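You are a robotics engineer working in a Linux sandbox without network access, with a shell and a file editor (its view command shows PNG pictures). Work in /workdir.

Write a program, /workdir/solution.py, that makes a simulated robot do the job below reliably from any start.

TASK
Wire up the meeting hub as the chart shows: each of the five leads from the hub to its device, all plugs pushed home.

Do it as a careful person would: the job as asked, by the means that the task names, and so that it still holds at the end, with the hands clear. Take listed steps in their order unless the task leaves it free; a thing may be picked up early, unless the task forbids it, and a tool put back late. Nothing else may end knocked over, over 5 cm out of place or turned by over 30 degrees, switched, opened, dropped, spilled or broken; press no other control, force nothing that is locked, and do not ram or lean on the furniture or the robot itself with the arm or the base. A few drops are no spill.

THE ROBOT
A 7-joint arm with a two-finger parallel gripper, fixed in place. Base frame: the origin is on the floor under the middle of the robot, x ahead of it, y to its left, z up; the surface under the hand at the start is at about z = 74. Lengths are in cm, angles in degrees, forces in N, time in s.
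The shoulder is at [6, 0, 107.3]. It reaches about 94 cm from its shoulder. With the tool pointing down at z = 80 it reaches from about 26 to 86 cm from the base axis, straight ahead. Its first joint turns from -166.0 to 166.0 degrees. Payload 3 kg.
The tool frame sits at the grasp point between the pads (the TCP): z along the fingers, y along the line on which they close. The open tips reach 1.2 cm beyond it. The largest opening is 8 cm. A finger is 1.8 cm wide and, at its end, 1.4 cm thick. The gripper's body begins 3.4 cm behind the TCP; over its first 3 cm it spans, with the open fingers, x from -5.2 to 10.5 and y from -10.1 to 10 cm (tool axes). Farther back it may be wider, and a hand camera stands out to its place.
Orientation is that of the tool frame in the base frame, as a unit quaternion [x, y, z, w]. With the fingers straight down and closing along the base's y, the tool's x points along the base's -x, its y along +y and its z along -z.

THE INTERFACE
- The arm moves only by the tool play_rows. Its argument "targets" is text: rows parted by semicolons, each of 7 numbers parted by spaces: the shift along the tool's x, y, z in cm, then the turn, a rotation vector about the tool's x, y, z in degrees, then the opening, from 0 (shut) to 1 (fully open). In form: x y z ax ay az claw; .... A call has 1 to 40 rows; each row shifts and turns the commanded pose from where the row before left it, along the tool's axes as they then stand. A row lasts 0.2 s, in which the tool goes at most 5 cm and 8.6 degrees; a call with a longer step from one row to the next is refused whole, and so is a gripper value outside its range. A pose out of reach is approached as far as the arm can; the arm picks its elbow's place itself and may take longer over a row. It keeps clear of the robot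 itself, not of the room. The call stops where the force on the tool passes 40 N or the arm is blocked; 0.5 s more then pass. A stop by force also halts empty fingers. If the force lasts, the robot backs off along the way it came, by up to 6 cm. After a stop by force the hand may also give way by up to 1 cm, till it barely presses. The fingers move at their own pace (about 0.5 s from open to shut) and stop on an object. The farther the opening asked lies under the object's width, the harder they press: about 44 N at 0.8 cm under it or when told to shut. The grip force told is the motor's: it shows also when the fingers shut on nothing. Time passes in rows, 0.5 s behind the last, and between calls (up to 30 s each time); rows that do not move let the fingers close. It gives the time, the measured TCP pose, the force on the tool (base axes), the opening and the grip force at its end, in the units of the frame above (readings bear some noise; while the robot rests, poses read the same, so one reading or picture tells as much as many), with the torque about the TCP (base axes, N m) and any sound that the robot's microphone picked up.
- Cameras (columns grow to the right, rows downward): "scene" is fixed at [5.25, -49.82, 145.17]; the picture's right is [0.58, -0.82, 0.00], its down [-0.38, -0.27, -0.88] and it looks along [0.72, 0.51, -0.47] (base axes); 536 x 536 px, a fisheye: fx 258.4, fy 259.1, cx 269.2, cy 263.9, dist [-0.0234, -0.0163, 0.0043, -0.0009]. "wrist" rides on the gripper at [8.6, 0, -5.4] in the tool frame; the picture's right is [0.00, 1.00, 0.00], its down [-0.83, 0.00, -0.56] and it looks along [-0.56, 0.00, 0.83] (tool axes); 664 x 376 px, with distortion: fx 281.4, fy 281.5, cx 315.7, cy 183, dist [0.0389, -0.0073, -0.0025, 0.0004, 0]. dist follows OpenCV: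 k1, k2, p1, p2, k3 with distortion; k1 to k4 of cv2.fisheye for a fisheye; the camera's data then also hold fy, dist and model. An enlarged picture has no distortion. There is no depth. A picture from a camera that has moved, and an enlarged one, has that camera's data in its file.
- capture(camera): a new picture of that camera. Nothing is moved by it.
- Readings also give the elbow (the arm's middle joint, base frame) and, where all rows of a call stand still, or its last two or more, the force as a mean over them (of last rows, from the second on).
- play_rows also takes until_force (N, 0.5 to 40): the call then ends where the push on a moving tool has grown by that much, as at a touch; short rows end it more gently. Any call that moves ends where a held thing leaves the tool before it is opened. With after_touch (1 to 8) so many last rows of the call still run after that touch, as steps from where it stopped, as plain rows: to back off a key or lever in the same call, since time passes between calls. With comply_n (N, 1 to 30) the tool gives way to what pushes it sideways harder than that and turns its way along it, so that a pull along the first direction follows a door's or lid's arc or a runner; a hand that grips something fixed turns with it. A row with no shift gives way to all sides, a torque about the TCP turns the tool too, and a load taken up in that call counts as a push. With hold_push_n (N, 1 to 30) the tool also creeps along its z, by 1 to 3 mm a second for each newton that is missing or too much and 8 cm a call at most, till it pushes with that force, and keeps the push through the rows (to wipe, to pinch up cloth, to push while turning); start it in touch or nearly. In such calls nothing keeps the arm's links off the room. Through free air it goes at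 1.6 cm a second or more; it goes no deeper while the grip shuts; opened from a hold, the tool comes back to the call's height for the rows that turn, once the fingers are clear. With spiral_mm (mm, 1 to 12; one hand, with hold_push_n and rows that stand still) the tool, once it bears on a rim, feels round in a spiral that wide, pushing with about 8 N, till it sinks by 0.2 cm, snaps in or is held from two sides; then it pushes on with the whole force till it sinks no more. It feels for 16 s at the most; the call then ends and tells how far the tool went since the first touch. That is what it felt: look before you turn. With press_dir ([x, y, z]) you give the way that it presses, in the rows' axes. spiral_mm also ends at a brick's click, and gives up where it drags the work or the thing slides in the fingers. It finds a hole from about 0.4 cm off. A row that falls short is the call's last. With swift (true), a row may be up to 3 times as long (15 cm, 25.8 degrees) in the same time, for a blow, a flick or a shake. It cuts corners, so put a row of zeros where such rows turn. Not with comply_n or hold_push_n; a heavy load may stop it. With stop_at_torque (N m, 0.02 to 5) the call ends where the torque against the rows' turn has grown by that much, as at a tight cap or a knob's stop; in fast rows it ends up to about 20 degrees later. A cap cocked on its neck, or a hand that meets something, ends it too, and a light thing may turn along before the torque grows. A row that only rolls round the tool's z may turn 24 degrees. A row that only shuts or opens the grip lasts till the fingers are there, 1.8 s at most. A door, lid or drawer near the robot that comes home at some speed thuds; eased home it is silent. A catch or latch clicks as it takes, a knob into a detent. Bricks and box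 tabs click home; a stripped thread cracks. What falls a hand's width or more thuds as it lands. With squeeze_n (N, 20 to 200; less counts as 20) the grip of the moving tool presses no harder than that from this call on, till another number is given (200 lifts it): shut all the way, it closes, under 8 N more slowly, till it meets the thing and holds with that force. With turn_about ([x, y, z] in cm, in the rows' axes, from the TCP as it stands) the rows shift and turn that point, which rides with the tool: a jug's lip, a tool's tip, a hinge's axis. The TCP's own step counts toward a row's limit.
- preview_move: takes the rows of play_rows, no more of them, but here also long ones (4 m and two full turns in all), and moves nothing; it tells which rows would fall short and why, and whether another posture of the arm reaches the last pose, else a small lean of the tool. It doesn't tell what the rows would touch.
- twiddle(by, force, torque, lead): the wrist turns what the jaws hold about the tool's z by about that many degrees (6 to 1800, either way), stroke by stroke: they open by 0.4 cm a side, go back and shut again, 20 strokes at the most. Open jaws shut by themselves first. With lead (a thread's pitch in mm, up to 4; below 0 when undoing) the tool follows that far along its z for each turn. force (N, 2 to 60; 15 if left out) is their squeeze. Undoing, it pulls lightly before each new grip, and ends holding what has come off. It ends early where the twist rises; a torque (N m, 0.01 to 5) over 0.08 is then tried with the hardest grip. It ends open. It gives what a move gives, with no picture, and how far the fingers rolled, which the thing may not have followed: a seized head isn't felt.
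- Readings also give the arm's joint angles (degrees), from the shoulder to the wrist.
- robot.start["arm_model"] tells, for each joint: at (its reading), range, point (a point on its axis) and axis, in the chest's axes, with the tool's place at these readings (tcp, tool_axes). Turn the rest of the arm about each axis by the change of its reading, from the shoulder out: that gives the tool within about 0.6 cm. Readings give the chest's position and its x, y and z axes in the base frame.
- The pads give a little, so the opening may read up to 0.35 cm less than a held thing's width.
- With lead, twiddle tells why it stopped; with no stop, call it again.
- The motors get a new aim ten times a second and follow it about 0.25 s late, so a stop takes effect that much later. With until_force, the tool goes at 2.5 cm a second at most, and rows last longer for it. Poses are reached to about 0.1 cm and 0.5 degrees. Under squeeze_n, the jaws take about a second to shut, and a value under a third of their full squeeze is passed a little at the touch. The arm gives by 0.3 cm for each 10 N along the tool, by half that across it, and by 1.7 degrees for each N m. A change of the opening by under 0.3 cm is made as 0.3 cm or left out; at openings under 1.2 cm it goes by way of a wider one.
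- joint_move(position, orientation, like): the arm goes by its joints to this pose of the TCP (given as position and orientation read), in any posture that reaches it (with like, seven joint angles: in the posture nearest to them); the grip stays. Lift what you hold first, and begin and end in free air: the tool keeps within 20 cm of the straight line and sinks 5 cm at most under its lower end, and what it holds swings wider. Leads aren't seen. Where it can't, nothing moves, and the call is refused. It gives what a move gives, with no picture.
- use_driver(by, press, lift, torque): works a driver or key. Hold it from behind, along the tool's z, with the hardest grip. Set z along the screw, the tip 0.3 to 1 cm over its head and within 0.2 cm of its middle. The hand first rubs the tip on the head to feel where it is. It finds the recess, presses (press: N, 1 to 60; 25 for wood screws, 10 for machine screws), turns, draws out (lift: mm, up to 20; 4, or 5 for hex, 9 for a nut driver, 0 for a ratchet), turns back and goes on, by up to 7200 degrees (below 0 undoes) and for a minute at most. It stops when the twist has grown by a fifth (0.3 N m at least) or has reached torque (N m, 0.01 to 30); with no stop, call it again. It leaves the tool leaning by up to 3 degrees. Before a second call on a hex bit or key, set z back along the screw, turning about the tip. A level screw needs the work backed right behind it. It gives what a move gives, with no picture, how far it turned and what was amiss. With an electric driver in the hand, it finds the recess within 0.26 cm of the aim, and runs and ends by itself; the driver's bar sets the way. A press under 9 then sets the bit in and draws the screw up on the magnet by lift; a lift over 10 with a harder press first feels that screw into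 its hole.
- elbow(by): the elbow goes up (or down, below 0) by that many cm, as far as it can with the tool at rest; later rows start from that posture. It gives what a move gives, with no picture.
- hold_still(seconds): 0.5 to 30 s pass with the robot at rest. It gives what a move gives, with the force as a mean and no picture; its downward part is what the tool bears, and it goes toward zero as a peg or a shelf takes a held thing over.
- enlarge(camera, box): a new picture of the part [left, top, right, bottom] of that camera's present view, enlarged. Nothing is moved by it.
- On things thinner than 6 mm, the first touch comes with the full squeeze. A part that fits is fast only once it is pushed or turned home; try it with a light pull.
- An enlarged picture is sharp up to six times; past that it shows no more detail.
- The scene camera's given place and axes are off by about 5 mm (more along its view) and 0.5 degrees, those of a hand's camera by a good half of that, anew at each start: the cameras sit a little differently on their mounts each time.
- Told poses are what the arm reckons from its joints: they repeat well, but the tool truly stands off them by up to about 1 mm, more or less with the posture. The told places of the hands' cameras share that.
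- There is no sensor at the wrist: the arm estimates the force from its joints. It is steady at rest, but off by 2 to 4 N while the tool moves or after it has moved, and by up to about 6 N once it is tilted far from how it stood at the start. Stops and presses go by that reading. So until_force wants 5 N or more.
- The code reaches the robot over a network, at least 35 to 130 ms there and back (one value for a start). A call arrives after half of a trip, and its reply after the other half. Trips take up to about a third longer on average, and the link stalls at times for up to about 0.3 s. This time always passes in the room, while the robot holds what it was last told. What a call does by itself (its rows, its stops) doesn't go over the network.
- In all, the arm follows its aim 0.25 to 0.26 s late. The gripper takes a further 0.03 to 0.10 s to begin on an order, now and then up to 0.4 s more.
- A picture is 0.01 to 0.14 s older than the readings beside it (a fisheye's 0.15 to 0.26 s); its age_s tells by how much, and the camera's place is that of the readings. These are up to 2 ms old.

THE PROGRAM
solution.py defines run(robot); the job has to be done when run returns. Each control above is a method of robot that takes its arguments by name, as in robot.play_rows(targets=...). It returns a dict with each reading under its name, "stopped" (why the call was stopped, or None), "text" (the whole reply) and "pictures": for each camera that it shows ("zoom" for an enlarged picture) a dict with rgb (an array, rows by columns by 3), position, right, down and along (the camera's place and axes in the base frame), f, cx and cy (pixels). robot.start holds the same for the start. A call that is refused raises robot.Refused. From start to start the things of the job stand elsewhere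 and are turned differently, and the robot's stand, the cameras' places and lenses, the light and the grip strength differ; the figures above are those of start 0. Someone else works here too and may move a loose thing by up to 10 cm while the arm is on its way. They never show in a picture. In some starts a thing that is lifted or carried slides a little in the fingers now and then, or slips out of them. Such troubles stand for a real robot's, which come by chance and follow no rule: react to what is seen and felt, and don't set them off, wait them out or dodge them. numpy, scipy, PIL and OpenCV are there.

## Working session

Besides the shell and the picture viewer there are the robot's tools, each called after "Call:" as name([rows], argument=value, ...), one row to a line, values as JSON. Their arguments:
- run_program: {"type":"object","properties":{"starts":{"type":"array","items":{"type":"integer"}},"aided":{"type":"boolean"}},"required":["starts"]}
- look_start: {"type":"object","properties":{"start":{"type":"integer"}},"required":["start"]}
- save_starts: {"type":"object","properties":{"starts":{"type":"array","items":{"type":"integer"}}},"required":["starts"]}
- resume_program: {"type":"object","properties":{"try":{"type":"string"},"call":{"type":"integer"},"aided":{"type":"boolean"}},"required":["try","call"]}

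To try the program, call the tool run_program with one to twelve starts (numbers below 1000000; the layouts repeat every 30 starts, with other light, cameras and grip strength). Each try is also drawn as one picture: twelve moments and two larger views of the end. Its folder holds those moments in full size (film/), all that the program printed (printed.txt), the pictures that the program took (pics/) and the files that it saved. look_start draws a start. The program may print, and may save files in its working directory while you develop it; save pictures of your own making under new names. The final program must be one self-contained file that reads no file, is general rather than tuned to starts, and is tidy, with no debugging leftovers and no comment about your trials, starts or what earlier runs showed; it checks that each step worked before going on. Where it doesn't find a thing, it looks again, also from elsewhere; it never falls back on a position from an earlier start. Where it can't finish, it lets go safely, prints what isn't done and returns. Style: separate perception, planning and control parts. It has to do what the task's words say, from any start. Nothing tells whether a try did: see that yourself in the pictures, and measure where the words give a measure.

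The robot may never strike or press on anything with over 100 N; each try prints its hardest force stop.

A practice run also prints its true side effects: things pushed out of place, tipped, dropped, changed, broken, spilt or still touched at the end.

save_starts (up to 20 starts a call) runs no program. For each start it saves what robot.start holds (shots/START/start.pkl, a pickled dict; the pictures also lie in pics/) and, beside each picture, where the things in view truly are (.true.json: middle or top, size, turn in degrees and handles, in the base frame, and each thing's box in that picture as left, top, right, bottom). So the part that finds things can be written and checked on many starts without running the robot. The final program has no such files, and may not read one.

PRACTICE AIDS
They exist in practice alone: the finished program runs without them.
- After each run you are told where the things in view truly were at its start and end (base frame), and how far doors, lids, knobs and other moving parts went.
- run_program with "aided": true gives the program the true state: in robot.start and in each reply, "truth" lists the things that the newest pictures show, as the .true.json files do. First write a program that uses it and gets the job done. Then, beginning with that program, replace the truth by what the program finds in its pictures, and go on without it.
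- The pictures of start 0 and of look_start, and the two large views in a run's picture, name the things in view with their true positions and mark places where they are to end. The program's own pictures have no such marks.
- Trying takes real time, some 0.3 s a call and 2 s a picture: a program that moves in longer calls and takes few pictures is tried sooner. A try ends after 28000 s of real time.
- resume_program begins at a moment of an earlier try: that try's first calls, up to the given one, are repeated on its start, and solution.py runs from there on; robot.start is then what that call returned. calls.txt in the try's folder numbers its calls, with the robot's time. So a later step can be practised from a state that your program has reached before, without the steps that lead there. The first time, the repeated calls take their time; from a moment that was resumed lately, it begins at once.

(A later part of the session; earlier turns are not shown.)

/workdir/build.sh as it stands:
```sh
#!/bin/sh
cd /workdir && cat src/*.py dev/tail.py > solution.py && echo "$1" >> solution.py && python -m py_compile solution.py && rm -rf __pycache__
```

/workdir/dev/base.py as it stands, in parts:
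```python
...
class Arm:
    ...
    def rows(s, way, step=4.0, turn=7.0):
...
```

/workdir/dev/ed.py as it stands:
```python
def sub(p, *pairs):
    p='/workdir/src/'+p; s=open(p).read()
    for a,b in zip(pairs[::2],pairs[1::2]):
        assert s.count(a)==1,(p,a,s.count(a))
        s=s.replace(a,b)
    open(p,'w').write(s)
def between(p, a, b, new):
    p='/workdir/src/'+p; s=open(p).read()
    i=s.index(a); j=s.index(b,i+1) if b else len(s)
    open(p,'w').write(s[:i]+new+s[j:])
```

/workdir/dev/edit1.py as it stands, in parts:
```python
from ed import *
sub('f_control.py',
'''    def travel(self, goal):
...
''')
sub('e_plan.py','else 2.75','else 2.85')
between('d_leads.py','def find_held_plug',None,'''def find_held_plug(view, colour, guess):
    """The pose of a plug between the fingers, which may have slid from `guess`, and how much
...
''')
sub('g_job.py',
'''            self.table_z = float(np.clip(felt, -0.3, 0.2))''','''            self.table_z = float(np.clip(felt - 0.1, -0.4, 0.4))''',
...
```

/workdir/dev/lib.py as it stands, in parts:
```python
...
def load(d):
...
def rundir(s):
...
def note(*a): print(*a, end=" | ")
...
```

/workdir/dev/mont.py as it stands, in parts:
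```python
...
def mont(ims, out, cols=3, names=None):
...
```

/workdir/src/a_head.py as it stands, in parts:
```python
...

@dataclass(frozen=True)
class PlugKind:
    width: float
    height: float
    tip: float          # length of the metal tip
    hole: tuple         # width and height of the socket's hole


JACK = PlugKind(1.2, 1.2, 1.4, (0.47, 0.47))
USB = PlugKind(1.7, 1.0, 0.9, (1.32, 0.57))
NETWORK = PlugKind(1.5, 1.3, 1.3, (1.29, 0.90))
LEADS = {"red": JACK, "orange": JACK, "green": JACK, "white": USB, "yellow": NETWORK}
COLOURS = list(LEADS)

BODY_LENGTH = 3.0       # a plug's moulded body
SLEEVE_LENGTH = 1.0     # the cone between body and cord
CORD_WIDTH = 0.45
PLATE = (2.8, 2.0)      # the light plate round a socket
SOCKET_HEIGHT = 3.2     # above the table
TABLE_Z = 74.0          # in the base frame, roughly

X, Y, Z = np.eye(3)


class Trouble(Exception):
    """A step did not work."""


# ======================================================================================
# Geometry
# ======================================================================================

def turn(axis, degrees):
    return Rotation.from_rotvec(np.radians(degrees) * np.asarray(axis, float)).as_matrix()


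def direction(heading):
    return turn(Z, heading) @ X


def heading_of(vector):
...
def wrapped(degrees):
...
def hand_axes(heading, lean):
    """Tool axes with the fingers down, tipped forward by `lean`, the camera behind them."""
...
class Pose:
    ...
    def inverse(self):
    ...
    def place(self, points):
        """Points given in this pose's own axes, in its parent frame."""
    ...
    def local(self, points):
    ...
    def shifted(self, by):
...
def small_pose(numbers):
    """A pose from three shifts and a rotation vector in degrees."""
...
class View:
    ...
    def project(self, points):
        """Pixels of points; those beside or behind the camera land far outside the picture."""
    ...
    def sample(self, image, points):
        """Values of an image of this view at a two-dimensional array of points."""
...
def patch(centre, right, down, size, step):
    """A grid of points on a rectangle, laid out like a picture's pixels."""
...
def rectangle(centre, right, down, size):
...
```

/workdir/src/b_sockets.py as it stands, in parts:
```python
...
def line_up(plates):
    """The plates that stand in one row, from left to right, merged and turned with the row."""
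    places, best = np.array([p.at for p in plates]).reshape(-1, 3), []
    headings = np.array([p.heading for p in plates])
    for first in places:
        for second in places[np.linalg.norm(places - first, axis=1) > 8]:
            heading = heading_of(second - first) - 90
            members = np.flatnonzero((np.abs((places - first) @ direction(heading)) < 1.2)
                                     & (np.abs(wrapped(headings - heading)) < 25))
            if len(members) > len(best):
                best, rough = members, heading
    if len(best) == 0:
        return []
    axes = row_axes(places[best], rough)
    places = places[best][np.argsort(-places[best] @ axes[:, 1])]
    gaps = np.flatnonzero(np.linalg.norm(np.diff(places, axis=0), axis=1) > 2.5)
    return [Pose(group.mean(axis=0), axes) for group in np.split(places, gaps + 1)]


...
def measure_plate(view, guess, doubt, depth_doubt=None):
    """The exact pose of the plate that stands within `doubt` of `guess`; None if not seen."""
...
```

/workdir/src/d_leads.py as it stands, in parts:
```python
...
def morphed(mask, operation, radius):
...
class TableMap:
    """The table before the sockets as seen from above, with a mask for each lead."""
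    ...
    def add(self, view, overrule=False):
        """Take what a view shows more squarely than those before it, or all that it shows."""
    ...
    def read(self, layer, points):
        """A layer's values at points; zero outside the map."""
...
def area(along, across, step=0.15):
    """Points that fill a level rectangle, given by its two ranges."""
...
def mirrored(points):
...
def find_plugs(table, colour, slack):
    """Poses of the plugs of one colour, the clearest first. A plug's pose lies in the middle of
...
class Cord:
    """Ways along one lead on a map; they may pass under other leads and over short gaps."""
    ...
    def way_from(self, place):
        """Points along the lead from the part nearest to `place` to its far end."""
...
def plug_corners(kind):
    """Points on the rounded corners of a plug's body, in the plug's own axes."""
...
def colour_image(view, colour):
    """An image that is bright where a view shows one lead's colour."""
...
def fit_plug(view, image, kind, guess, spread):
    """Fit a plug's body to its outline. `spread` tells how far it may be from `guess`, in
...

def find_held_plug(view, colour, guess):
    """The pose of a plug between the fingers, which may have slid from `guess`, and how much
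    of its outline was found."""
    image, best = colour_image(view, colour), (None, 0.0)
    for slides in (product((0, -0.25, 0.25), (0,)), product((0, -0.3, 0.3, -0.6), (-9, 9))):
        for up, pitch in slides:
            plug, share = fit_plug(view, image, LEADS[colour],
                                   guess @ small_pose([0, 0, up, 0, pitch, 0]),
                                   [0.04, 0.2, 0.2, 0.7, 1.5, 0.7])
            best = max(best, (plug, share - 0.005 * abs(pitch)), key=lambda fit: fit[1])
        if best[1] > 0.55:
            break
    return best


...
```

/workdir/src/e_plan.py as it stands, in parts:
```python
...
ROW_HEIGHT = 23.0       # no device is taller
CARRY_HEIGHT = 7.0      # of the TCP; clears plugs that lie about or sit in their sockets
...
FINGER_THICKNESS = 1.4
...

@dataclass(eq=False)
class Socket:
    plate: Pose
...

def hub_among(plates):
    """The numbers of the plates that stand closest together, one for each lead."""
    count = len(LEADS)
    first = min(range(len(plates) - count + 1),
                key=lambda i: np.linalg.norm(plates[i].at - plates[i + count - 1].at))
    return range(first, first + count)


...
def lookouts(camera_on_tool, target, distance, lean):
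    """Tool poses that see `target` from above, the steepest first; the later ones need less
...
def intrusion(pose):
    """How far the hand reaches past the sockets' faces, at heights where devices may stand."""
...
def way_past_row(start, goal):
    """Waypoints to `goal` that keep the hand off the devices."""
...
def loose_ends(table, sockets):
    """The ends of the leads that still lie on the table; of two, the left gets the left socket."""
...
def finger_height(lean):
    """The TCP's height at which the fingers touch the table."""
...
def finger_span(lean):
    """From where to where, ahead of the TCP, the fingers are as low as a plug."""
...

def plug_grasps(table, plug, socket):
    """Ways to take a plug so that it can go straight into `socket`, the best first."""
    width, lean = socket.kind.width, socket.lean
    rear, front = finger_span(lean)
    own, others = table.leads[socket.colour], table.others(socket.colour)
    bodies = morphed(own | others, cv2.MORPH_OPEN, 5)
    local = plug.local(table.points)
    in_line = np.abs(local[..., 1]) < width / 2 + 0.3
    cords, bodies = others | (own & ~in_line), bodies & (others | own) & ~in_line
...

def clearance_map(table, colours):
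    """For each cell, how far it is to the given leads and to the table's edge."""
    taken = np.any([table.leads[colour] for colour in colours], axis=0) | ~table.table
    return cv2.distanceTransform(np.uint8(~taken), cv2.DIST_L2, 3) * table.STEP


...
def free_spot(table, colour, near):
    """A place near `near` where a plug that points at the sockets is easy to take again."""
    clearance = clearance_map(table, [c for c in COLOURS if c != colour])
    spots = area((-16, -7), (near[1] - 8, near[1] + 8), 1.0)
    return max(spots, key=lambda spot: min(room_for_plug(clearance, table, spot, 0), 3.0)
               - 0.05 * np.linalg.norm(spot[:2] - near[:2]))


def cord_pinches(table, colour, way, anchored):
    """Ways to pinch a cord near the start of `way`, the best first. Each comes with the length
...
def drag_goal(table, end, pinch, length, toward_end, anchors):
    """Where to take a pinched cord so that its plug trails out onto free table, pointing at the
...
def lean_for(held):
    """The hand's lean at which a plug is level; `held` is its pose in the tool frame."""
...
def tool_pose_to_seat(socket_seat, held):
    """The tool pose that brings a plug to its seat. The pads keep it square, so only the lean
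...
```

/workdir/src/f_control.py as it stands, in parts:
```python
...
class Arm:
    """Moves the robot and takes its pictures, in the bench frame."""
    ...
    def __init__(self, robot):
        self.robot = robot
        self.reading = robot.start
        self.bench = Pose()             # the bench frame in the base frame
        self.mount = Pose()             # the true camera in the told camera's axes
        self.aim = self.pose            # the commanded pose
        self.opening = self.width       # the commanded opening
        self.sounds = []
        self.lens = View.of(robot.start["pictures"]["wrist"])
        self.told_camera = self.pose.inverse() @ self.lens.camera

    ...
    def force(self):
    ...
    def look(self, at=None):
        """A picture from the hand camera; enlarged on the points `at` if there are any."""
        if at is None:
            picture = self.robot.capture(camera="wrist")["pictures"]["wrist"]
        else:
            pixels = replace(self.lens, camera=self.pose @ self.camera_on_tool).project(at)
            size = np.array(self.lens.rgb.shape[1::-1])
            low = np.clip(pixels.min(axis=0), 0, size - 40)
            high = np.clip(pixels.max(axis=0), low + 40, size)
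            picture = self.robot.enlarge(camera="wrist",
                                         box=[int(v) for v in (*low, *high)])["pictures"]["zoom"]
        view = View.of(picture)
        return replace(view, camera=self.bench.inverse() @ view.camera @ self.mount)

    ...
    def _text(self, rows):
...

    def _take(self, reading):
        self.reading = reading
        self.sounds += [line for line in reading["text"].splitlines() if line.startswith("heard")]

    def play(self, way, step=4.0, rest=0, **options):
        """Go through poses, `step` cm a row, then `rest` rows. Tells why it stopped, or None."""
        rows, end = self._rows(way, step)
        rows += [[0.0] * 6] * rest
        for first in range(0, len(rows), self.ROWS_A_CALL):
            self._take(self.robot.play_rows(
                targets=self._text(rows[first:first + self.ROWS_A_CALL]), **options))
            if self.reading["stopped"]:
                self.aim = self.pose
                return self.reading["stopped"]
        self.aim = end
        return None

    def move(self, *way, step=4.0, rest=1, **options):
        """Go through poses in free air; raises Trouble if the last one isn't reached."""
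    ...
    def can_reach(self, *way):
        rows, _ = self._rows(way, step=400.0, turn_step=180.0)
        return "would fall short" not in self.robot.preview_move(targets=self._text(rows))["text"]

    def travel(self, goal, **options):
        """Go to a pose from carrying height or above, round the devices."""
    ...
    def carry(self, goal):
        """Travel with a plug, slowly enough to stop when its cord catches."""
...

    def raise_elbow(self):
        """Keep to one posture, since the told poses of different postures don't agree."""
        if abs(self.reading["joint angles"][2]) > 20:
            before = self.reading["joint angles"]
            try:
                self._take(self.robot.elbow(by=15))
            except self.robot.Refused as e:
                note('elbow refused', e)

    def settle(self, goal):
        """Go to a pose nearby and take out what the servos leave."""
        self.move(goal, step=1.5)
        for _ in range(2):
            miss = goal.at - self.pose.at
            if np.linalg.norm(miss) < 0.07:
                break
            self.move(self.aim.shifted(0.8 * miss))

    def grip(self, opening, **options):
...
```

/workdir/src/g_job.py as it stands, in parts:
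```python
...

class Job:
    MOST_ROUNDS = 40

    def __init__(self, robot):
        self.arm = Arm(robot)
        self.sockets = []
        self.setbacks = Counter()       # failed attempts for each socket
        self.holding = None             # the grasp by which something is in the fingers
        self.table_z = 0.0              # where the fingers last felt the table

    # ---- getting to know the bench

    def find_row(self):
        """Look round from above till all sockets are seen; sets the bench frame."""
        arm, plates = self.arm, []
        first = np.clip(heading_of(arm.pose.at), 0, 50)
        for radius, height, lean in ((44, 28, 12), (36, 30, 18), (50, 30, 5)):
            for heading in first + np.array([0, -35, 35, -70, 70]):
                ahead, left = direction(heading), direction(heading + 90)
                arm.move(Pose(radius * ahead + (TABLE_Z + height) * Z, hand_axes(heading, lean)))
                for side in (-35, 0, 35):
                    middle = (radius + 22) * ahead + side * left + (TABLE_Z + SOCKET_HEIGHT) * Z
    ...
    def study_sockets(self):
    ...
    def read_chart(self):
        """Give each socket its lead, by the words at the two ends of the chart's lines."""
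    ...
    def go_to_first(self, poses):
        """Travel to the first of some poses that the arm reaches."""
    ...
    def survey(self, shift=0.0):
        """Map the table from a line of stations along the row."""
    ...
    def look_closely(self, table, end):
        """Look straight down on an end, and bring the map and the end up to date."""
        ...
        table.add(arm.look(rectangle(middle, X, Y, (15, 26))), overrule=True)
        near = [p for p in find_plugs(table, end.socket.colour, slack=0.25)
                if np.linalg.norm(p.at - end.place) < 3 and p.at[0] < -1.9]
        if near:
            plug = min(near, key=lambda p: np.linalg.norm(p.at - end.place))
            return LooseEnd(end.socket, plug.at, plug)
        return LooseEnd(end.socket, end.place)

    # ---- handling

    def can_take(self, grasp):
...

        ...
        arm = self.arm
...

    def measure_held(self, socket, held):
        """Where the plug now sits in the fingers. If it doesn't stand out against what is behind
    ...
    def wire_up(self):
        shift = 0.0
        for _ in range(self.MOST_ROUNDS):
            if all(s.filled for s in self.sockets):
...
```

View /workdir/tmp/m.png

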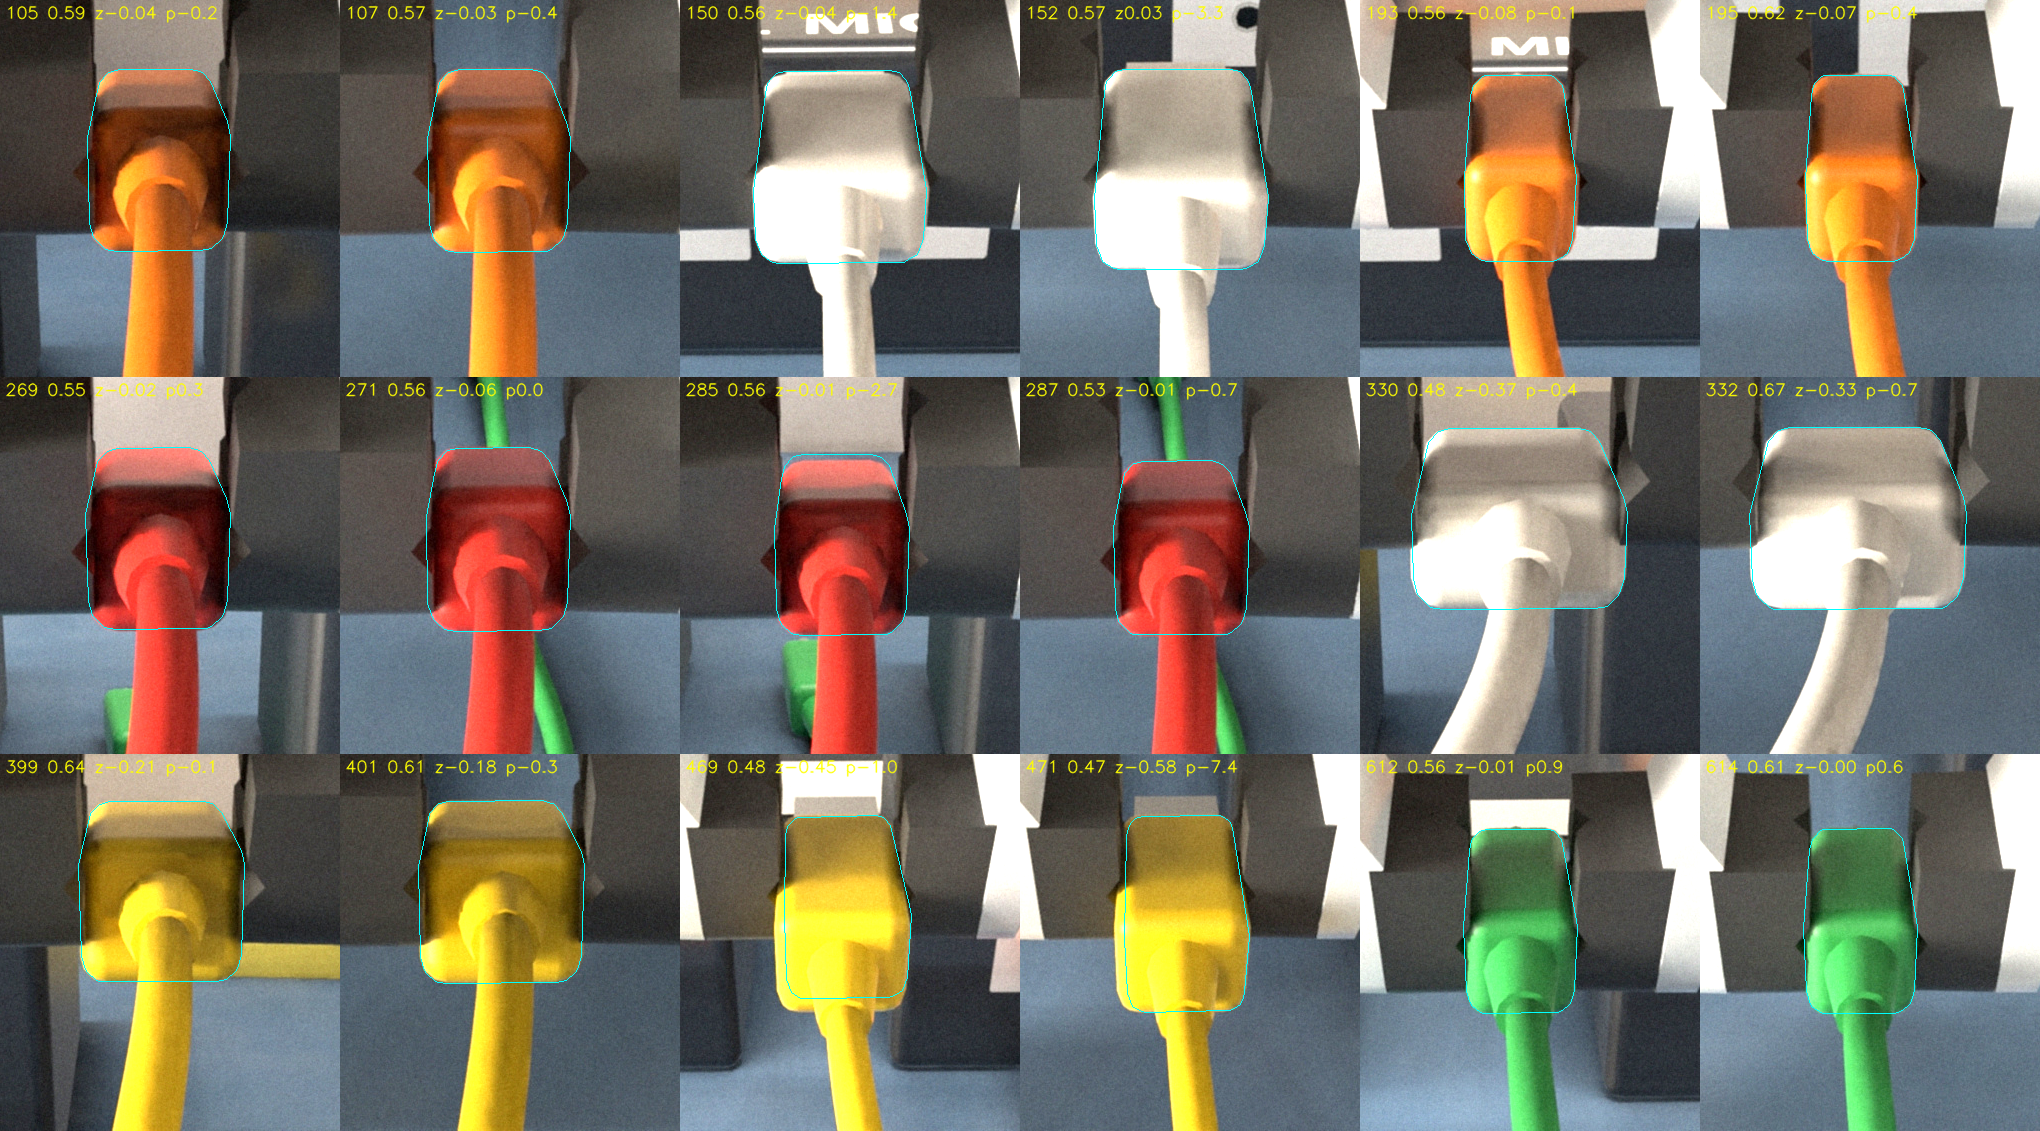

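```bash
cd /workdir/dev && cat > edit2.py <<'E'
from ed import *
between('d_leads.py','def find_held_plug',None,'''def find_held_plug(views, colour, guess):
    """The pose of a plug between the fingers, which may have slid from `guess`; None if it isn't
    there. The views differ only in what is behind the plug, so what they share is the plug."""
    image, best = np.min([colour_image(view, colour) for view in views], axis=0), (None, 0.4)
    for slides in (product((0,), (0, -0.25, 0.25), (0,)),
                   product((0, -0.35, 0.35), (0, -0.3, 0.3, -0.6), (0, -9, 9))):
        for ahead, up, pitch in slides:
            plug, share = fit_plug(views[0], image, LEADS[colour],
                                   guess @ small_pose([ahead, 0, up, 0, pitch, 0]),
                                   [0.04, 0.2, 0.2, 0.7, 1.0, 0.7])
            slid = guess.inverse() @ plug
            score = share - 0.15 * abs(slid.at[0]) - 0.5 * abs(slid.axes[2, 0])
            best = max(best, (plug, score), key=lambda fit: fit[1])
        if best[1] > 0.52:
            break
    note('fit', round(best[1], 2))
    return best[0]


def gap_of_seated_plug(view, colour, seat):
    """How far a plug stands out of its socket, seen from above; None if no plug is there."""
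    image, kind = colour_image(view, colour), LEADS[colour]
    fits = [fit_plug(view, image, kind, seat.shifted(-out * X), [0.4, 0.3, 0.05, 0.5, 0.5, 1.0])
            for out in np.arange(0, kind.tip, 0.3)]
    plug, share = max(fits, key=lambda fit: fit[1])
    top = patch(plug.at + kind.height / 2 * Z, X, Y, (BODY_LENGTH, 3 * kind.width), 0.1)
    left, middle, right = (np.median(part) for part in np.array_split(view.sample(image, top), 3))
    note('seated', colour, seat.local(plug.at).round(2), round(share, 2), np.round([left, middle, right], 1))
    if share > 0.5 and middle > 1.2 * max(left, right) + 2:
        return -float(seat.local(plug.at)[0])
    return None
''')
sub('b_sockets.py','''    """The plates that stand in one row, from left to right, merged and turned with the row."""''',
'''    """The plates that stand in one row, from left to right, merged and turned with the row. If
    there are too many, those seen most often."""''',
'''    return [Pose(group.mean(axis=0), axes) for group in np.split(places, gaps + 1)]
''','''    groups = np.split(places, gaps + 1)
    surest = np.argsort([-len(group) for group in groups])[:2 * len(LEADS)]
    return [Pose(np.median(groups[i], axis=0), axes) for i in sorted(surest)]
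''')
between('e_plan.py','@dataclass(eq=False)\nclass Socket','def hub_among','''@dataclass(frozen=True)
class Hold:
    """A way to have a plug in the fingers."""
    lean: float             # of the hand, with the plug level
    setback: float          # of the TCP behind the front of the plug's body
    cost: float = 0.0

    def plug_in_tool(self, kind):
        tool = Pose(finger_height(self.lean) * Z, hand_axes(0, self.lean))
        return tool.inverse() @ Pose(np.array([self.setback - BODY_LENGTH / 2, 0, kind.height / 2]))


# The hand may stand over the low hub, but has to keep before a device.
HUB_HOLDS = (Hold(15, 2.1), Hold(15, 2.4, 0.3), Hold(15, 1.7, 0.4), Hold(28, 2.85, 0.8),
             Hold(28, 2.2, 0.8))
DEVICE_HOLDS = (Hold(28, 2.85), Hold(28, 3.05, 0.3))
MOVING_HOLDS = (Hold(0, 1.5), Hold(0, 0.6, 0.3), Hold(0, 2.4, 0.3), Hold(20, 1.2, 0.6))


@dataclass(eq=False)
class Socket:
    plate: Pose
    kind: PlugKind
    label: np.ndarray
    on_hub: bool
    colour: str = ""        # of the lead that the chart gives it
    filled: bool = False

    @property
    def holds(self):
        return HUB_HOLDS if self.on_hub else DEVICE_HOLDS

    @property
    def seat(self):
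        """The pose of a plug that is home."""
        return self.plate.shifted(self.plate.axes @ [-BODY_LENGTH / 2, 0, 0])

    def __str__(self):
        return f"the {self.colour} lead at {'the hub' if self.on_hub else 'its device'}"


@dataclass
class LooseEnd:
    socket: Socket          # where it belongs
    place: np.ndarray
    plug: Pose = None       # None where the plug is hidden


@dataclass
class Grasp:
    pose: Pose
    opening: float
    cost: float = 0.0
    gap: float = 0.0            # between the fingers and the table; 0 is a light touch
    slide_back: float = 0.0     # how far to draw a plug back before it is lifted
    hold: Hold = None


''')
between('e_plan.py','def plug_grasps','def clearance_map','''def cords_across(table, plug, colour):
    """Places along a plug, from the middle of its body, where cords lie over it."""
    along, across = np.moveaxis(plug.local(table.points)[..., :2], -1, 0)
    side, near = LEADS[colour].width / 2, np.abs(along - 0.7) < 2.3
    places = along[table.others(colour) & near & (np.abs(across) < side)]
    own = [along[table.leads[colour] & near & (np.abs(sign * across - side - 0.55) < 0.2)]
           for sign in (1, -1)]
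    if min(map(len, own)) > 5:
        middle, slant = np.mean([own[0].mean(), own[1].mean()]), abs(own[0].mean() - own[1].mean())
        places = np.r_[places, middle + (slant / 4 + CORD_WIDTH / 2) * np.linspace(-1, 1, 40)]
    return places


def plug_grasps(table, end, holds):
    """Ways to take an end's plug by one of some holds, the best first."""
    if end.plug is None:
        return []
    plug, colour, width = end.plug, end.socket.colour, end.socket.kind.width
    own, others = table.leads[colour], table.others(colour)
    in_line = np.abs(plug.local(table.points)[..., 1]) < width / 2 + 0.3
    cords = np.float32(others | (own & ~in_line))
    bodies = np.float32(morphed(own | others, cv2.MORPH_OPEN, 5) & ~in_line)
    lying_over = cords_across(table, plug, colour)
    covered, grasps = len(lying_over) > 8, []
    for hold, twist, (margin, tightness) in product(holds, (0, -8, 8, -16, 16, -24, 24),
                                                    ((0.8, 0.0), (0.55, 0.1), (0.35, 0.5))):
        rear, front = finger_span(hold.lean)
        along, heading = BODY_LENGTH / 2 - hold.setback, wrapped(plug.heading + twist)
        if np.sum((lying_over > along + rear - 0.1) & (lying_over < along + front + 0.1)) > 4:
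            continue
        foot = Pose(plug.place([along, 0, 0]) * [1, 1, 0], turn(Z, heading))
        half = (width / 2 + margin) / np.cos(np.radians(twist)) + abs(twist) / 45
        swept = foot.place(mirrored(area((rear - 0.2, front + 0.2),
                                         (width / 2, half + FINGER_THICKNESS + 0.15))))
        gap = CORD_WIDTH if table.read(cords, swept).sum() > 2 else 0.0
        pose = Pose(foot.at + Z * (finger_height(hold.lean) + gap), hand_axes(heading, hold.lean))
        if abs(heading) < 115 and intrusion(pose) < -0.5 and table.read(bodies, swept).sum() < 2:
            cost = (hold.cost + abs(twist) / 16 + tightness + 2.0 * (gap > 0) + 1.0 * covered
                    + max(abs(heading) - 60, 0) / 40)
            grasps.append(Grasp(pose, 2 * half, cost, gap, 7.0 if covered else 2.0, hold))
    return sorted(grasps, key=lambda grasp: grasp.cost)


def at_height(pose, height):
    return Pose(np.r_[pose.at[:2], height], pose.axes)


def clear_of_row(pose, room=0.5):
    return pose.shifted(-max(intrusion(pose) + room, 0) * X)


def way_out(pose, slide_back):
    """Waypoints that draw a held plug out from whatever lies near its tip, and lift it."""
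    drawn = clear_of_row(pose.shifted(0.25 * Z + slide_back * direction(pose.heading)))
    return [drawn, at_height(drawn, CARRY_HEIGHT)]


''')
sub('e_plan.py','spots = area((-16, -7),','spots = area((-13, -7),')
sub('f_control.py','''    def _take(self, reading):
        self.reading = reading
        self.sounds += [line for line in reading["text"].splitlines() if line.startswith("heard")]
''','''    def _call(self, control, **arguments):
        try:
            return getattr(self.robot, control)(**arguments)
        except self.robot.Refused as refusal:
            raise Trouble(f"{control} was refused: {refusal}") from refusal

    def _drive(self, control, **arguments):
        self.reading = self._call(control, **arguments)
        self.sounds += [line for line in self.reading["text"].splitlines()
                        if line.startswith("heard")]
''',
'''            self._take(self.robot.play_rows(
                targets=self._text(rows[first:first + self.ROWS_A_CALL]), **options))
''','''            self._drive("play_rows", targets=self._text(rows[first:first + self.ROWS_A_CALL]),
                        **options)
''',
'self.robot.capture(camera="wrist")','self._call("capture", camera="wrist")',
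'''            picture = self.robot.enlarge(camera="wrist",
                                         box=[int(v) for v in (*low, *high)])["pictures"]["zoom"]
''','''            picture = self._call("enlarge", camera="wrist",
                                 box=[int(v) for v in (*low, *high)])["pictures"]["zoom"]
''',
'''        return "would fall short" not in self.robot.preview_move(targets=self._text(rows))["text"]
''','''        return "would fall short" not in self._call("preview_move", targets=self._text(rows))["text"]
''',
'''            self.aim = self.pose
            raise Trouble(stopped or "a pose was not reached")''','''            self.aim = self.pose
            raise Trouble(stopped.split(";")[0] if stopped else "a pose was not reached")''')
between('f_control.py','    def raise_elbow','    def settle','''    def raise_elbow(self):
        """Keep to one posture, since the told poses of different postures don't agree."""
        if abs(np.prod(np.sin(np.radians(self.reading["joint angles"][1:3])))) > 0.2:
            self._drive("elbow", by=15)

''')
between('g_job.py','class Job:','    # ---- getting to know','''class Job:
    MOST_ROUNDS = 60
    HOME_GAP = 0.3      # a plug that has not snapped in stands out by more

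    def __init__(self, robot):
        self.arm = Arm(robot)
        self.sockets = []
        self.setbacks = Counter()       # for each socket, all failed attempts
        self.stalls = Counter()         # and those since its plug was last laid elsewhere
        self.doubtful = set()           # sockets that a failed attempt may have left a plug in
        self.holding = None             # the grasp by which something is in the fingers
        self.table_z = 0.0              # where the fingers last felt the table

''')
between('g_job.py','    # ---- handling',None,'''    def gap_at(self, socket):
        """How far the plug stands out of a socket; None if there is none."""
        arm, seat = self.arm, socket.seat
        for aside in (0, 3):
            self.go_to_first(lookouts(arm.camera_on_tool, seat.at + [9, aside, 0], 33, -16))
            gap = gap_of_seated_plug(arm.look(rectangle(seat.at, X, Y, (8, 7))), socket.colour, seat)
            if gap is not None:
                return gap
        return None

    # ---- taking and letting go

    def can_take(self, grasp):
        way = way_past_row(self.arm.aim, at_height(grasp.pose, CARRY_HEIGHT))
        return self.arm.can_reach(*way, grasp.pose, *way_out(grasp.pose, grasp.slide_back))

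    def choose_grasp(self, table, end, holds):
        """The best grasp within reach, or None."""
        grasps = plug_grasps(table, end, holds)
        best_of_each = [next(g for g in grasps if g.hold == hold) for hold in
                        dict.fromkeys(g.hold for g in grasps)]
        grasp = next((g for g in best_of_each + grasps[1:12] if self.can_take(g)), None)
        note('grasp', len(grasps), grasp and '%.1f open %.1f gap %.1f back %d %s' % (grasp.cost, grasp.opening, grasp.gap, grasp.slide_back, grasp.hold))
        return grasp

    def lower_fingers(self, grasp):
        """Bring the open fingers down; unless they are to stay above it, till they feel the
        table."""
        arm = self.arm
        goal = grasp.pose.shifted(self.table_z * Z)
        arm.move(goal.shifted(1.7 * Z), step=2.0)
        arm.play([goal.shifted(0.4 * Z)], step=0.5, rest=1, until_force=7)
        if arm.pose.at[2] > goal.at[2] + 0.75:
            raise Trouble("the fingers came down on something")
        if grasp.gap:
            arm.play([goal], step=0.25, rest=1, until_force=7)
        elif arm.play([goal.shifted(-0.7 * Z)], step=0.2, until_force=6):
            self.table_z = float(np.clip(arm.pose.at[2] - grasp.pose.at[2] - 0.05, -0.4, 0.3))
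        arm.aim = at_height(goal, arm.pose.at[2])

    def take(self, grasp, width, squeeze=200):
        """Lower the fingers round something and close them on it."""
        arm = self.arm
        arm.opening = grasp.opening
        arm.travel(at_height(grasp.pose, CARRY_HEIGHT))
        self.lower_fingers(grasp)
        arm.grip(0, squeeze_n=squeeze)
        note('grip', arm.width, (arm.pose.at - grasp.pose.at).round(2), arm.force.round(1), arm.reading['joint angles'])
        if not width - 0.23 < arm.width < width + 0.1:
            raise Trouble(f"the fingers closed to {arm.width} cm, not on what was meant")
        self.holding = grasp

    def pick_plug(self, end, grasp):
        """Take a plug and lift it. Gives its expected pose in the tool frame."""
        arm = self.arm
        self.take(grasp, end.socket.kind.width)
        ahead = (end.plug.at - arm.pose.at) @ end.plug.axes[:, 0]
        held = replace(grasp.hold, setback=ahead + BODY_LENGTH / 2).plug_in_tool(end.socket.kind)
        arm.move(*way_out(arm.aim, grasp.slide_back), step=1.0, until_force=arm.CORD_PULL)
        return held @ Pose(-grasp.gap * Z)

    def rise(self):
        """Go up to carrying height, and away from the sockets."""
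        arm = self.arm
        if arm.pose.at[2] < CARRY_HEIGHT - 0.5:
            clear = arm.aim.shifted(1.8 * Z)
            arm.play([clear, at_height(clear_of_row(clear, 1.0), CARRY_HEIGHT + 1)], step=1.5, rest=1)

    def let_go(self):
        """Open the fingers a little and rise."""
        arm = self.arm
        arm.aim = arm.pose
        arm.grip(max(arm.width + 0.9, 1.5))
        self.holding = None
        self.rise()

    def put_down(self, table, colour):
        """Lay the plug in the fingers on free table; if its cord catches, as near as it gets."""
        arm, hold = self.arm, self.holding.hold
        arm.aim = arm.pose
        if arm.pose.at[2] > self.holding.pose.at[2] + 0.8:
            above = Pose(free_spot(table, colour, arm.pose.at) + CARRY_HEIGHT * Z,
                         hand_axes(0, hold.lean))
            arm.play([at_height(clear_of_row(arm.aim, 2.5), CARRY_HEIGHT), above], rest=1,
                     until_force=arm.CORD_PULL)
            arm.play([at_height(arm.pose, self.holding.pose.at[2] + self.table_z)], step=0.5,
                     until_force=7)
        self.let_go()

    # ---- plugging in

    def measure_held(self, socket, held):
        """Where the plug now sits in the fingers. The hand tips down between two pictures, to
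        see it against two backgrounds."""
        arm, views = self.arm, []
        round_plug = held.place(2.0 * plug_corners(socket.kind))
        views.append(arm.look(arm.pose.place(round_plug)))
        arm.carry(Pose(arm.aim.at - 2 * X, hand_axes(0, 0)))
        views.append(arm.look(arm.pose.place(round_plug)))
        if arm.width < socket.kind.width - 0.4:
            raise Trouble("the plug slipped out of the fingers")
        found = find_held_plug([replace(view, camera=arm.camera_on_tool) for view in views],
                               socket.colour, held)
        if found is None:
            raise Trouble("the plug is not seen as it should sit in the fingers")
        note('held', held.local(found.at).round(2), Rotation.from_matrix(held.axes.T @ found.axes).as_rotvec(degrees=True).round(1), arm.width)
        if abs(lean_for(found) - self.holding.hold.lean) > 10:
            raise Trouble("the plug sits askew in the fingers")
        return found

    def measure_seat(self, socket, held):
        """Bring the plug beside a socket and measure the socket from there."""
        arm = self.arm
        taken = [s.plate.at[1] - socket.plate.at[1] for s in self.sockets if s.filled]
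        side = -np.sign(min(taken, key=abs, default=1.0))
        for aside in (5.8 * side, -5.8 * side):
            arm.carry(tool_pose_to_seat(socket.seat, held).shifted([-4.5, aside, 3.5]))
            plate = measure_plate(arm.look(rectangle(socket.plate.at, Y, Z, (5, 4))),
                                  socket.plate, 0.7, depth_doubt=0.1)
            note('plate', plate and (plate.at - socket.plate.at).round(2), arm.reading['joint angles'])
            if plate:
                return replace(socket, plate=plate).seat
        return socket.seat

    def enter(self, socket, home):
        """Bring the tip into the hole; if it meets the rim, feel round for the hole."""
        arm, tip = self.arm, socket.kind.tip
        before = home.shifted(-(tip + 0.6) * X)
        arm.move(before.shifted([-1, 0, 3]), before.shifted(-0.5 * X), until_force=arm.CORD_PULL)
        arm.settle(before)
        arm.sounds.clear()
        stopped = arm.play([arm.aim.shifted((tip + 0.6) * X)], step=0.3, until_force=8)
        note('in', (arm.pose.at - home.at).round(2), arm.force.round(1), arm.sounds)
        if stopped and home.at[0] - arm.pose.at[0] > (tip + 0.5) / 2:
            arm.play([], rest=2, hold_push_n=12, spiral_mm=4,
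                     press_dir=list(map(float, X @ arm.aim.axes)))
            arm.aim = arm.pose
            note('spiral', (arm.pose.at - home.at).round(2), arm.force.round(1), [l for l in arm.reading['text'].splitlines() if 'sank' in l or 'felt' in l or 'spiral' in l])

    def push(self):
        """Push on in ever smaller steps till the plug snaps in. Tells whether it did."""
        arm = self.arm
        for _ in range(9):
            push = -arm.force[0]
            if push > 30 or (arm.sounds and push > 12):
                break
            if arm.play([arm.aim.shifted(np.clip((33 - push) / 45, 0.12, 0.45) * X)], step=0.25,
                        rest=1):
                break
            note('push', arm.pose.at[0].round(2), arm.force.round(1), arm.sounds)
        arm.play([arm.aim.shifted(-0.8 * (arm.aim.at[0] - arm.pose.at[0]) * X)], rest=1)
        return any("snap" in sound for sound in arm.sounds)

    def plug_in(self, table, end):
        """Take an end's plug and push it home. False if there is no way to take it."""
        arm, socket = self.arm, end.socket
        grasp = self.choose_grasp(table, end, socket.holds)
        if grasp is None:
            return False
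        held = self.pick_plug(end, grasp)
        for _ in range(3):
            seat = self.measure_seat(socket, held)
            held = self.measure_held(socket, held)
            home = tool_pose_to_seat(seat, held)
            if not socket.on_hub and intrusion(home) > seat.at[0] + BODY_LENGTH / 2:
                raise Trouble("the plug is held too short for this socket")
            self.doubtful.add(socket)
            self.enter(socket, home)
            if self.push():
                self.doubtful.discard(socket)
                socket.filled = True
                self.let_go()
                return True
            arm.move(arm.pose.shifted(-3.5 * X), step=0.5)
            self.rise()
        raise Trouble("the plug did not go home")

    def press_home(self, socket, gap):
        """Take a plug that stands out of its socket and push it home."""
        held = socket.holds[0].plug_in_tool(socket.kind)
        pose = tool_pose_to_seat(socket.seat, held).shifted(-gap * X)
        self.take(Grasp(pose, socket.kind.width + 1.1, gap=SOCKET_HEIGHT), socket.kind.width)
        self.arm.sounds.clear()
        self.push()
        self.let_go()

    def check(self, socket):
        """See whether a socket's plug is home; one that stands out is pushed in."""
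        gap = self.gap_at(socket)
        if gap is not None and gap > self.HOME_GAP:
            self.press_home(socket, gap)
            gap = self.gap_at(socket)
        socket.filled = gap is not None and gap <= self.HOME_GAP
        if gap is None or socket.filled:
            self.doubtful.discard(socket)

    # ---- freeing a plug that can't be taken as it lies

    def move_plug(self, table, end):
        """Take a plug in any way and lay it on free table. False if there is no way."""
        grasp = self.choose_grasp(table, end, MOVING_HOLDS)
        if grasp is None:
            return False
        self.pick_plug(end, grasp)
        self.put_down(table, end.socket.colour)
        return True

    def drag_clear(self, table, end):
        """Pinch the cord behind a plug and draw the plug onto free table. False if the cord
        can't be pinched."""
        arm, colour = self.arm, end.socket.colour
        anchors = [s.seat.at for s in self.sockets if s.colour == colour and s.filled]
        way = Cord(table, colour).way_from(end.place)
        for pinch, length, toward_end in cord_pinches(table, colour, way, bool(anchors))[:12]:
            goal = drag_goal(table, end, pinch, length, toward_end, anchors)
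            if goal and self.can_take(pinch):
                note('drag', length, pinch.pose.at.round(1), round(toward_end), goal.at.round(1), round(wrapped(goal.heading + 180)))
                self.take(pinch, CORD_WIDTH, squeeze=20)
                arm.move(arm.aim.shifted(1.3 * Z), goal.shifted(1.3 * Z), step=0.5,
                         until_force=arm.CORD_PULL)
                arm.play([goal.shifted(0.3 * Z)], step=0.5, until_force=7)
                self.let_go()
                return True
        return False

    # ---- the order of things

    def next_end(self, table):
        """The loose end that is easiest to deal with now."""
        def effort(end):
            grasps = plug_grasps(table, end, end.socket.holds)
            return ((grasps[0].cost if grasps else 6.0) + 2.5 * self.setbacks[end.socket]
                    + abs(end.place[1] - end.socket.plate.at[1]) / 50)

        return min(loose_ends(table, self.sockets), key=effort, default=None)

    def work_on(self, table, end):
        """Plug an end in, or else free it. After two failures, begin with another way."""
        socket, ways = end.socket, [self.plug_in, self.move_plug, self.drag_clear]
        first = max(self.stalls[socket] - 1, 0) % len(ways)
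        try:
            end = self.look_closely(table, end)
            note('END', end.socket, end.place.round(1), end.plug and round(end.plug.heading), first)
            if not any(way(table, end) for way in ways[first:] + ways[:first]):
                raise Trouble("neither its plug nor its cord can be taken")
            self.stalls[socket] = 0
        except Trouble as trouble:
            print(f"Trouble with {socket}: {trouble}")
            note('TROUBLE', trouble)
            self.setbacks[socket] += 1
            self.stalls[socket] += 1
            if self.holding and self.holding.hold and self.arm.width > CORD_WIDTH:
                self.put_down(table, socket.colour)
            else:
                self.let_go()

    def play_round(self, number):
        """Deal with one loose end. Tells whether all plugs were seen to be home."""
        last_look = all(s.filled for s in self.sockets)
        for socket in self.sockets:
            if last_look or socket in self.doubtful:
                self.check(socket)
        if all(s.filled for s in self.sockets):
            return last_look
        for shift in (0, 8, -8):
            table = self.survey(shift)
            end = self.next_end(table)
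            if end:
                self.work_on(table, end)
                return False
        self.doubtful = set(self.sockets)
        raise Trouble("no loose end is in sight")

    def wire_up(self):
        for number in range(self.MOST_ROUNDS):
            try:
                if self.play_round(number):
                    return
            except Trouble as trouble:
                print(f"Trouble: {trouble}")
                note('TROUBLE', trouble)
                self.let_go()

    def stand_clear(self):
        arm = self.arm
        arm.aim = arm.pose
        arm.play([at_height(clear_of_row(arm.aim, 3.0), max(arm.aim.at[2], ROW_HEIGHT + 5))], rest=1)


def run(robot):
    job = Job(robot)
    try:
        job.study_sockets()
        job.read_chart()
        job.wire_up()
        job.stand_clear()
    except Trouble as trouble:
        print(f"Stopped: {trouble}")
    undone = [str(socket) for socket in job.sockets if not socket.filled]
    if not any(socket.colour for socket in job.sockets):
        print("Not done: no lead is plugged in.")
    else:
        print(f"Not done: {', '.join(undone)}." if undone else "All ten plugs are home.")
''')
sub('g_job.py','def play_round(self, number):','def play_round(self):','for number in range(self.MOST_ROUNDS)','for _ in range(self.MOST_ROUNDS)','self.play_round(number)','self.play_round()')
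E
python edit2.py && cd .. && ./build.sh && cd dev && cat > held.py <<'E'
from lib import *
import re,lib,time
lib.note=lambda *a: S.append(a[1]); S=[]
d=rundir(sys.argv[1]); log=load(d); notes=open(d+'/notes.txt').read().split('\n')
ends=[(int(re.match(r'\[(\d+)',l).group(1)),l.split()[4],'hub' in l) for l in notes if ' END ' in l]
holds=[(int(re.match(r'\[(\d+)',l).group(1)),eval(l[l.index('Hold'):]),float(l.split()[8])) for l in notes if 'Hold(' in l]
ims=[];labs=[]
idx=[i for i,e in enumerate(log[:-1]) if e['name']=='measure_held'==log[i+1]['name']]
if len(sys.argv)>2: idx=eval('idx'+sys.argv[2])
for i in idx:
    e=log[i]; vs=[replace(log[j]['view'],camera=e['cam']) for j in (i,i+1)]; v=vs[0]; _,c,hub=[x for x in ends if x[0]<e['call']][-1]; k=LEADS[c]
    h=[x for x in holds if x[0]<e['call']]; _,h,gap=h[-1] if h else (0,(HUB_HOLDS if hub else DEVICE_HOLDS)[0],0)
    g=h.plug_in_tool(k)@Pose(-gap*Z); t0=time.time()
    p=find_held_plug(vs,c,g) or g
    im=np.uint8(np.clip(np.minimum(vs[0].rgb,vs[1].rgb)*1.6,0,255)); px=v.project(p.place(plug_corners(k)))
    cv2.polylines(im,[np.int32(px[ConvexHull(px).vertices])],True,(0,255,255),1)
    im=im[::-1,::-1]; w=im.shape[1]; ims.append(cv2.resize(im[:,w//2-150:w//2+150],(300,377))); labs.append('%d %.2f x%.2f z%.2f p%.1f'%(e['call'],S[-1],*g.local(p.at)[::2],Rotation.from_matrix(g.axes.T@p.axes).as_rotvec(degrees=True)[1])); print(labs[-1],round(time.time()-t0,1))
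mont(ims,'/workdir/tmp/m.png',6,labs)
E
python held.py 132; python held.py 137
cat > t11.py <<'E'
from lib import *
t=TableMap(-60,60)
print(find_plugs(t,'red',0.7), Cord(t,'red').ends(), Cord(t,'red').way_from(np.zeros(3)).shape, cord_pinches(t,'red',np.zeros((0,3)),False))
E
python t11.py
```

```text
90 0.68 x0.05 z-0.13 p0.3 0.1
131 0.63 x0.05 z-0.08 p0.7 0.1
174 0.59 x0.35 z-0.18 p0.0 1.4
213 0.56 x0.07 z-0.12 p0.7 0.1
258 0.75 x-0.06 z-0.09 p0.3 0.1
301 0.61 x0.37 z-0.12 p-0.5 1.4
344 0.65 x0.43 z-0.14 p-0.3 1.4
386 0.66 x-0.05 z-0.14 p0.6 0.1
428 0.71 x0.07 z-0.14 p0.5 0.1
470 0.54 x-0.03 z-0.12 p-0.2 0.1
105 0.60 x0.03 z0.01 p-0.3 0.1
150 0.50 x-0.05 z0.01 p-1.3 1.4
193 0.63 x-0.06 z-0.04 p-0.4 0.1
269 0.56 x0.03 z0.01 p0.2 0.1
285 0.55 x0.03 z0.02 p-0.5 0.1
330 0.64 x-0.09 z-0.29 p-0.7 0.1
399 0.65 x-0.01 z-0.18 p0.0 0.1
469 0.47 x-0.03 z-0.41 p0.1 1.5
612 0.55 x0.02 z0.05 p0.8 0.1
688 0.53 x0.05 z0.03 p-0.0 0.1
734 0.56 x0.02 z0.07 p2.0 0.1
[] [] (0, 3) []
```

View /workdir/tmp/m.png

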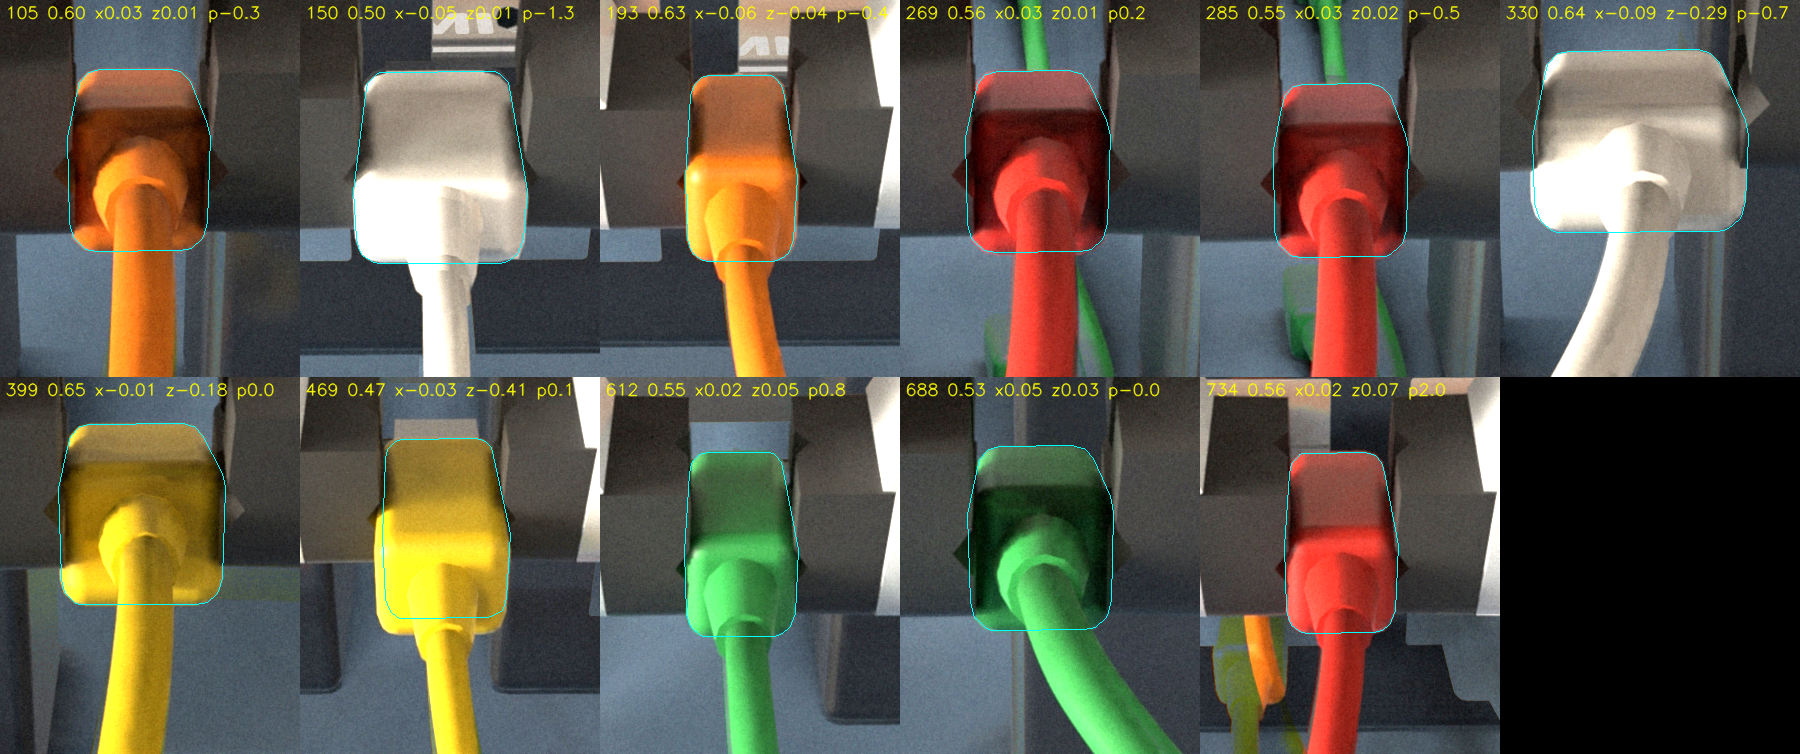

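```bash
cd /workdir/dev && python - <<'E'
from ed import *
sub('d_leads.py','''    for slides in (product((0,), (0, -0.25, 0.25), (0,)),
                   product((0, -0.35, 0.35), (0, -0.3, 0.3, -0.6), (0, -9, 9))):
        for ahead, up, pitch in slides:
            plug, share = fit_plug(views[0], image, LEADS[colour],
                                   guess @ small_pose([ahead, 0, up, 0, pitch, 0]),
                                   [0.04, 0.2, 0.2, 0.7, 1.0, 0.7])
            slid = guess.inverse() @ plug
            score = share - 0.15 * abs(slid.at[0]) - 0.5 * abs(slid.axes[2, 0])
''','''    for slides in (product((0, -0.2, 0.2), (0,)), product((0, -0.4, 0.4, -0.7), (0, -5, 5, -10, 10))):
        for up, pitch in slides:
            plug, share = fit_plug(views[0], image, LEADS[colour],
                                   guess @ small_pose([0, 0, up, 0, pitch, 0]),
                                   [0.04, 0.2, 0.2, 0.7, 1.0, 0.7])
            score = share - 0.008 * abs(lean_for(plug) - lean_for(guess))
''','(None, 0.4)','(None, 0.37)')
sub('g_job.py','''        held = replace(grasp.hold, setback=ahead + BODY_LENGTH / 2).plug_in_tool(end.socket.kind)
''','''        above = arm.pose.at[2] - self.table_z - finger_height(grasp.hold.lean)
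        held = replace(grasp.hold, setback=ahead + BODY_LENGTH / 2).plug_in_tool(end.socket.kind)
''','held @ Pose(-grasp.gap * Z)','held @ Pose(-above * Z)')
E
cd .. && ./build.sh
```

```text
(no output)
```

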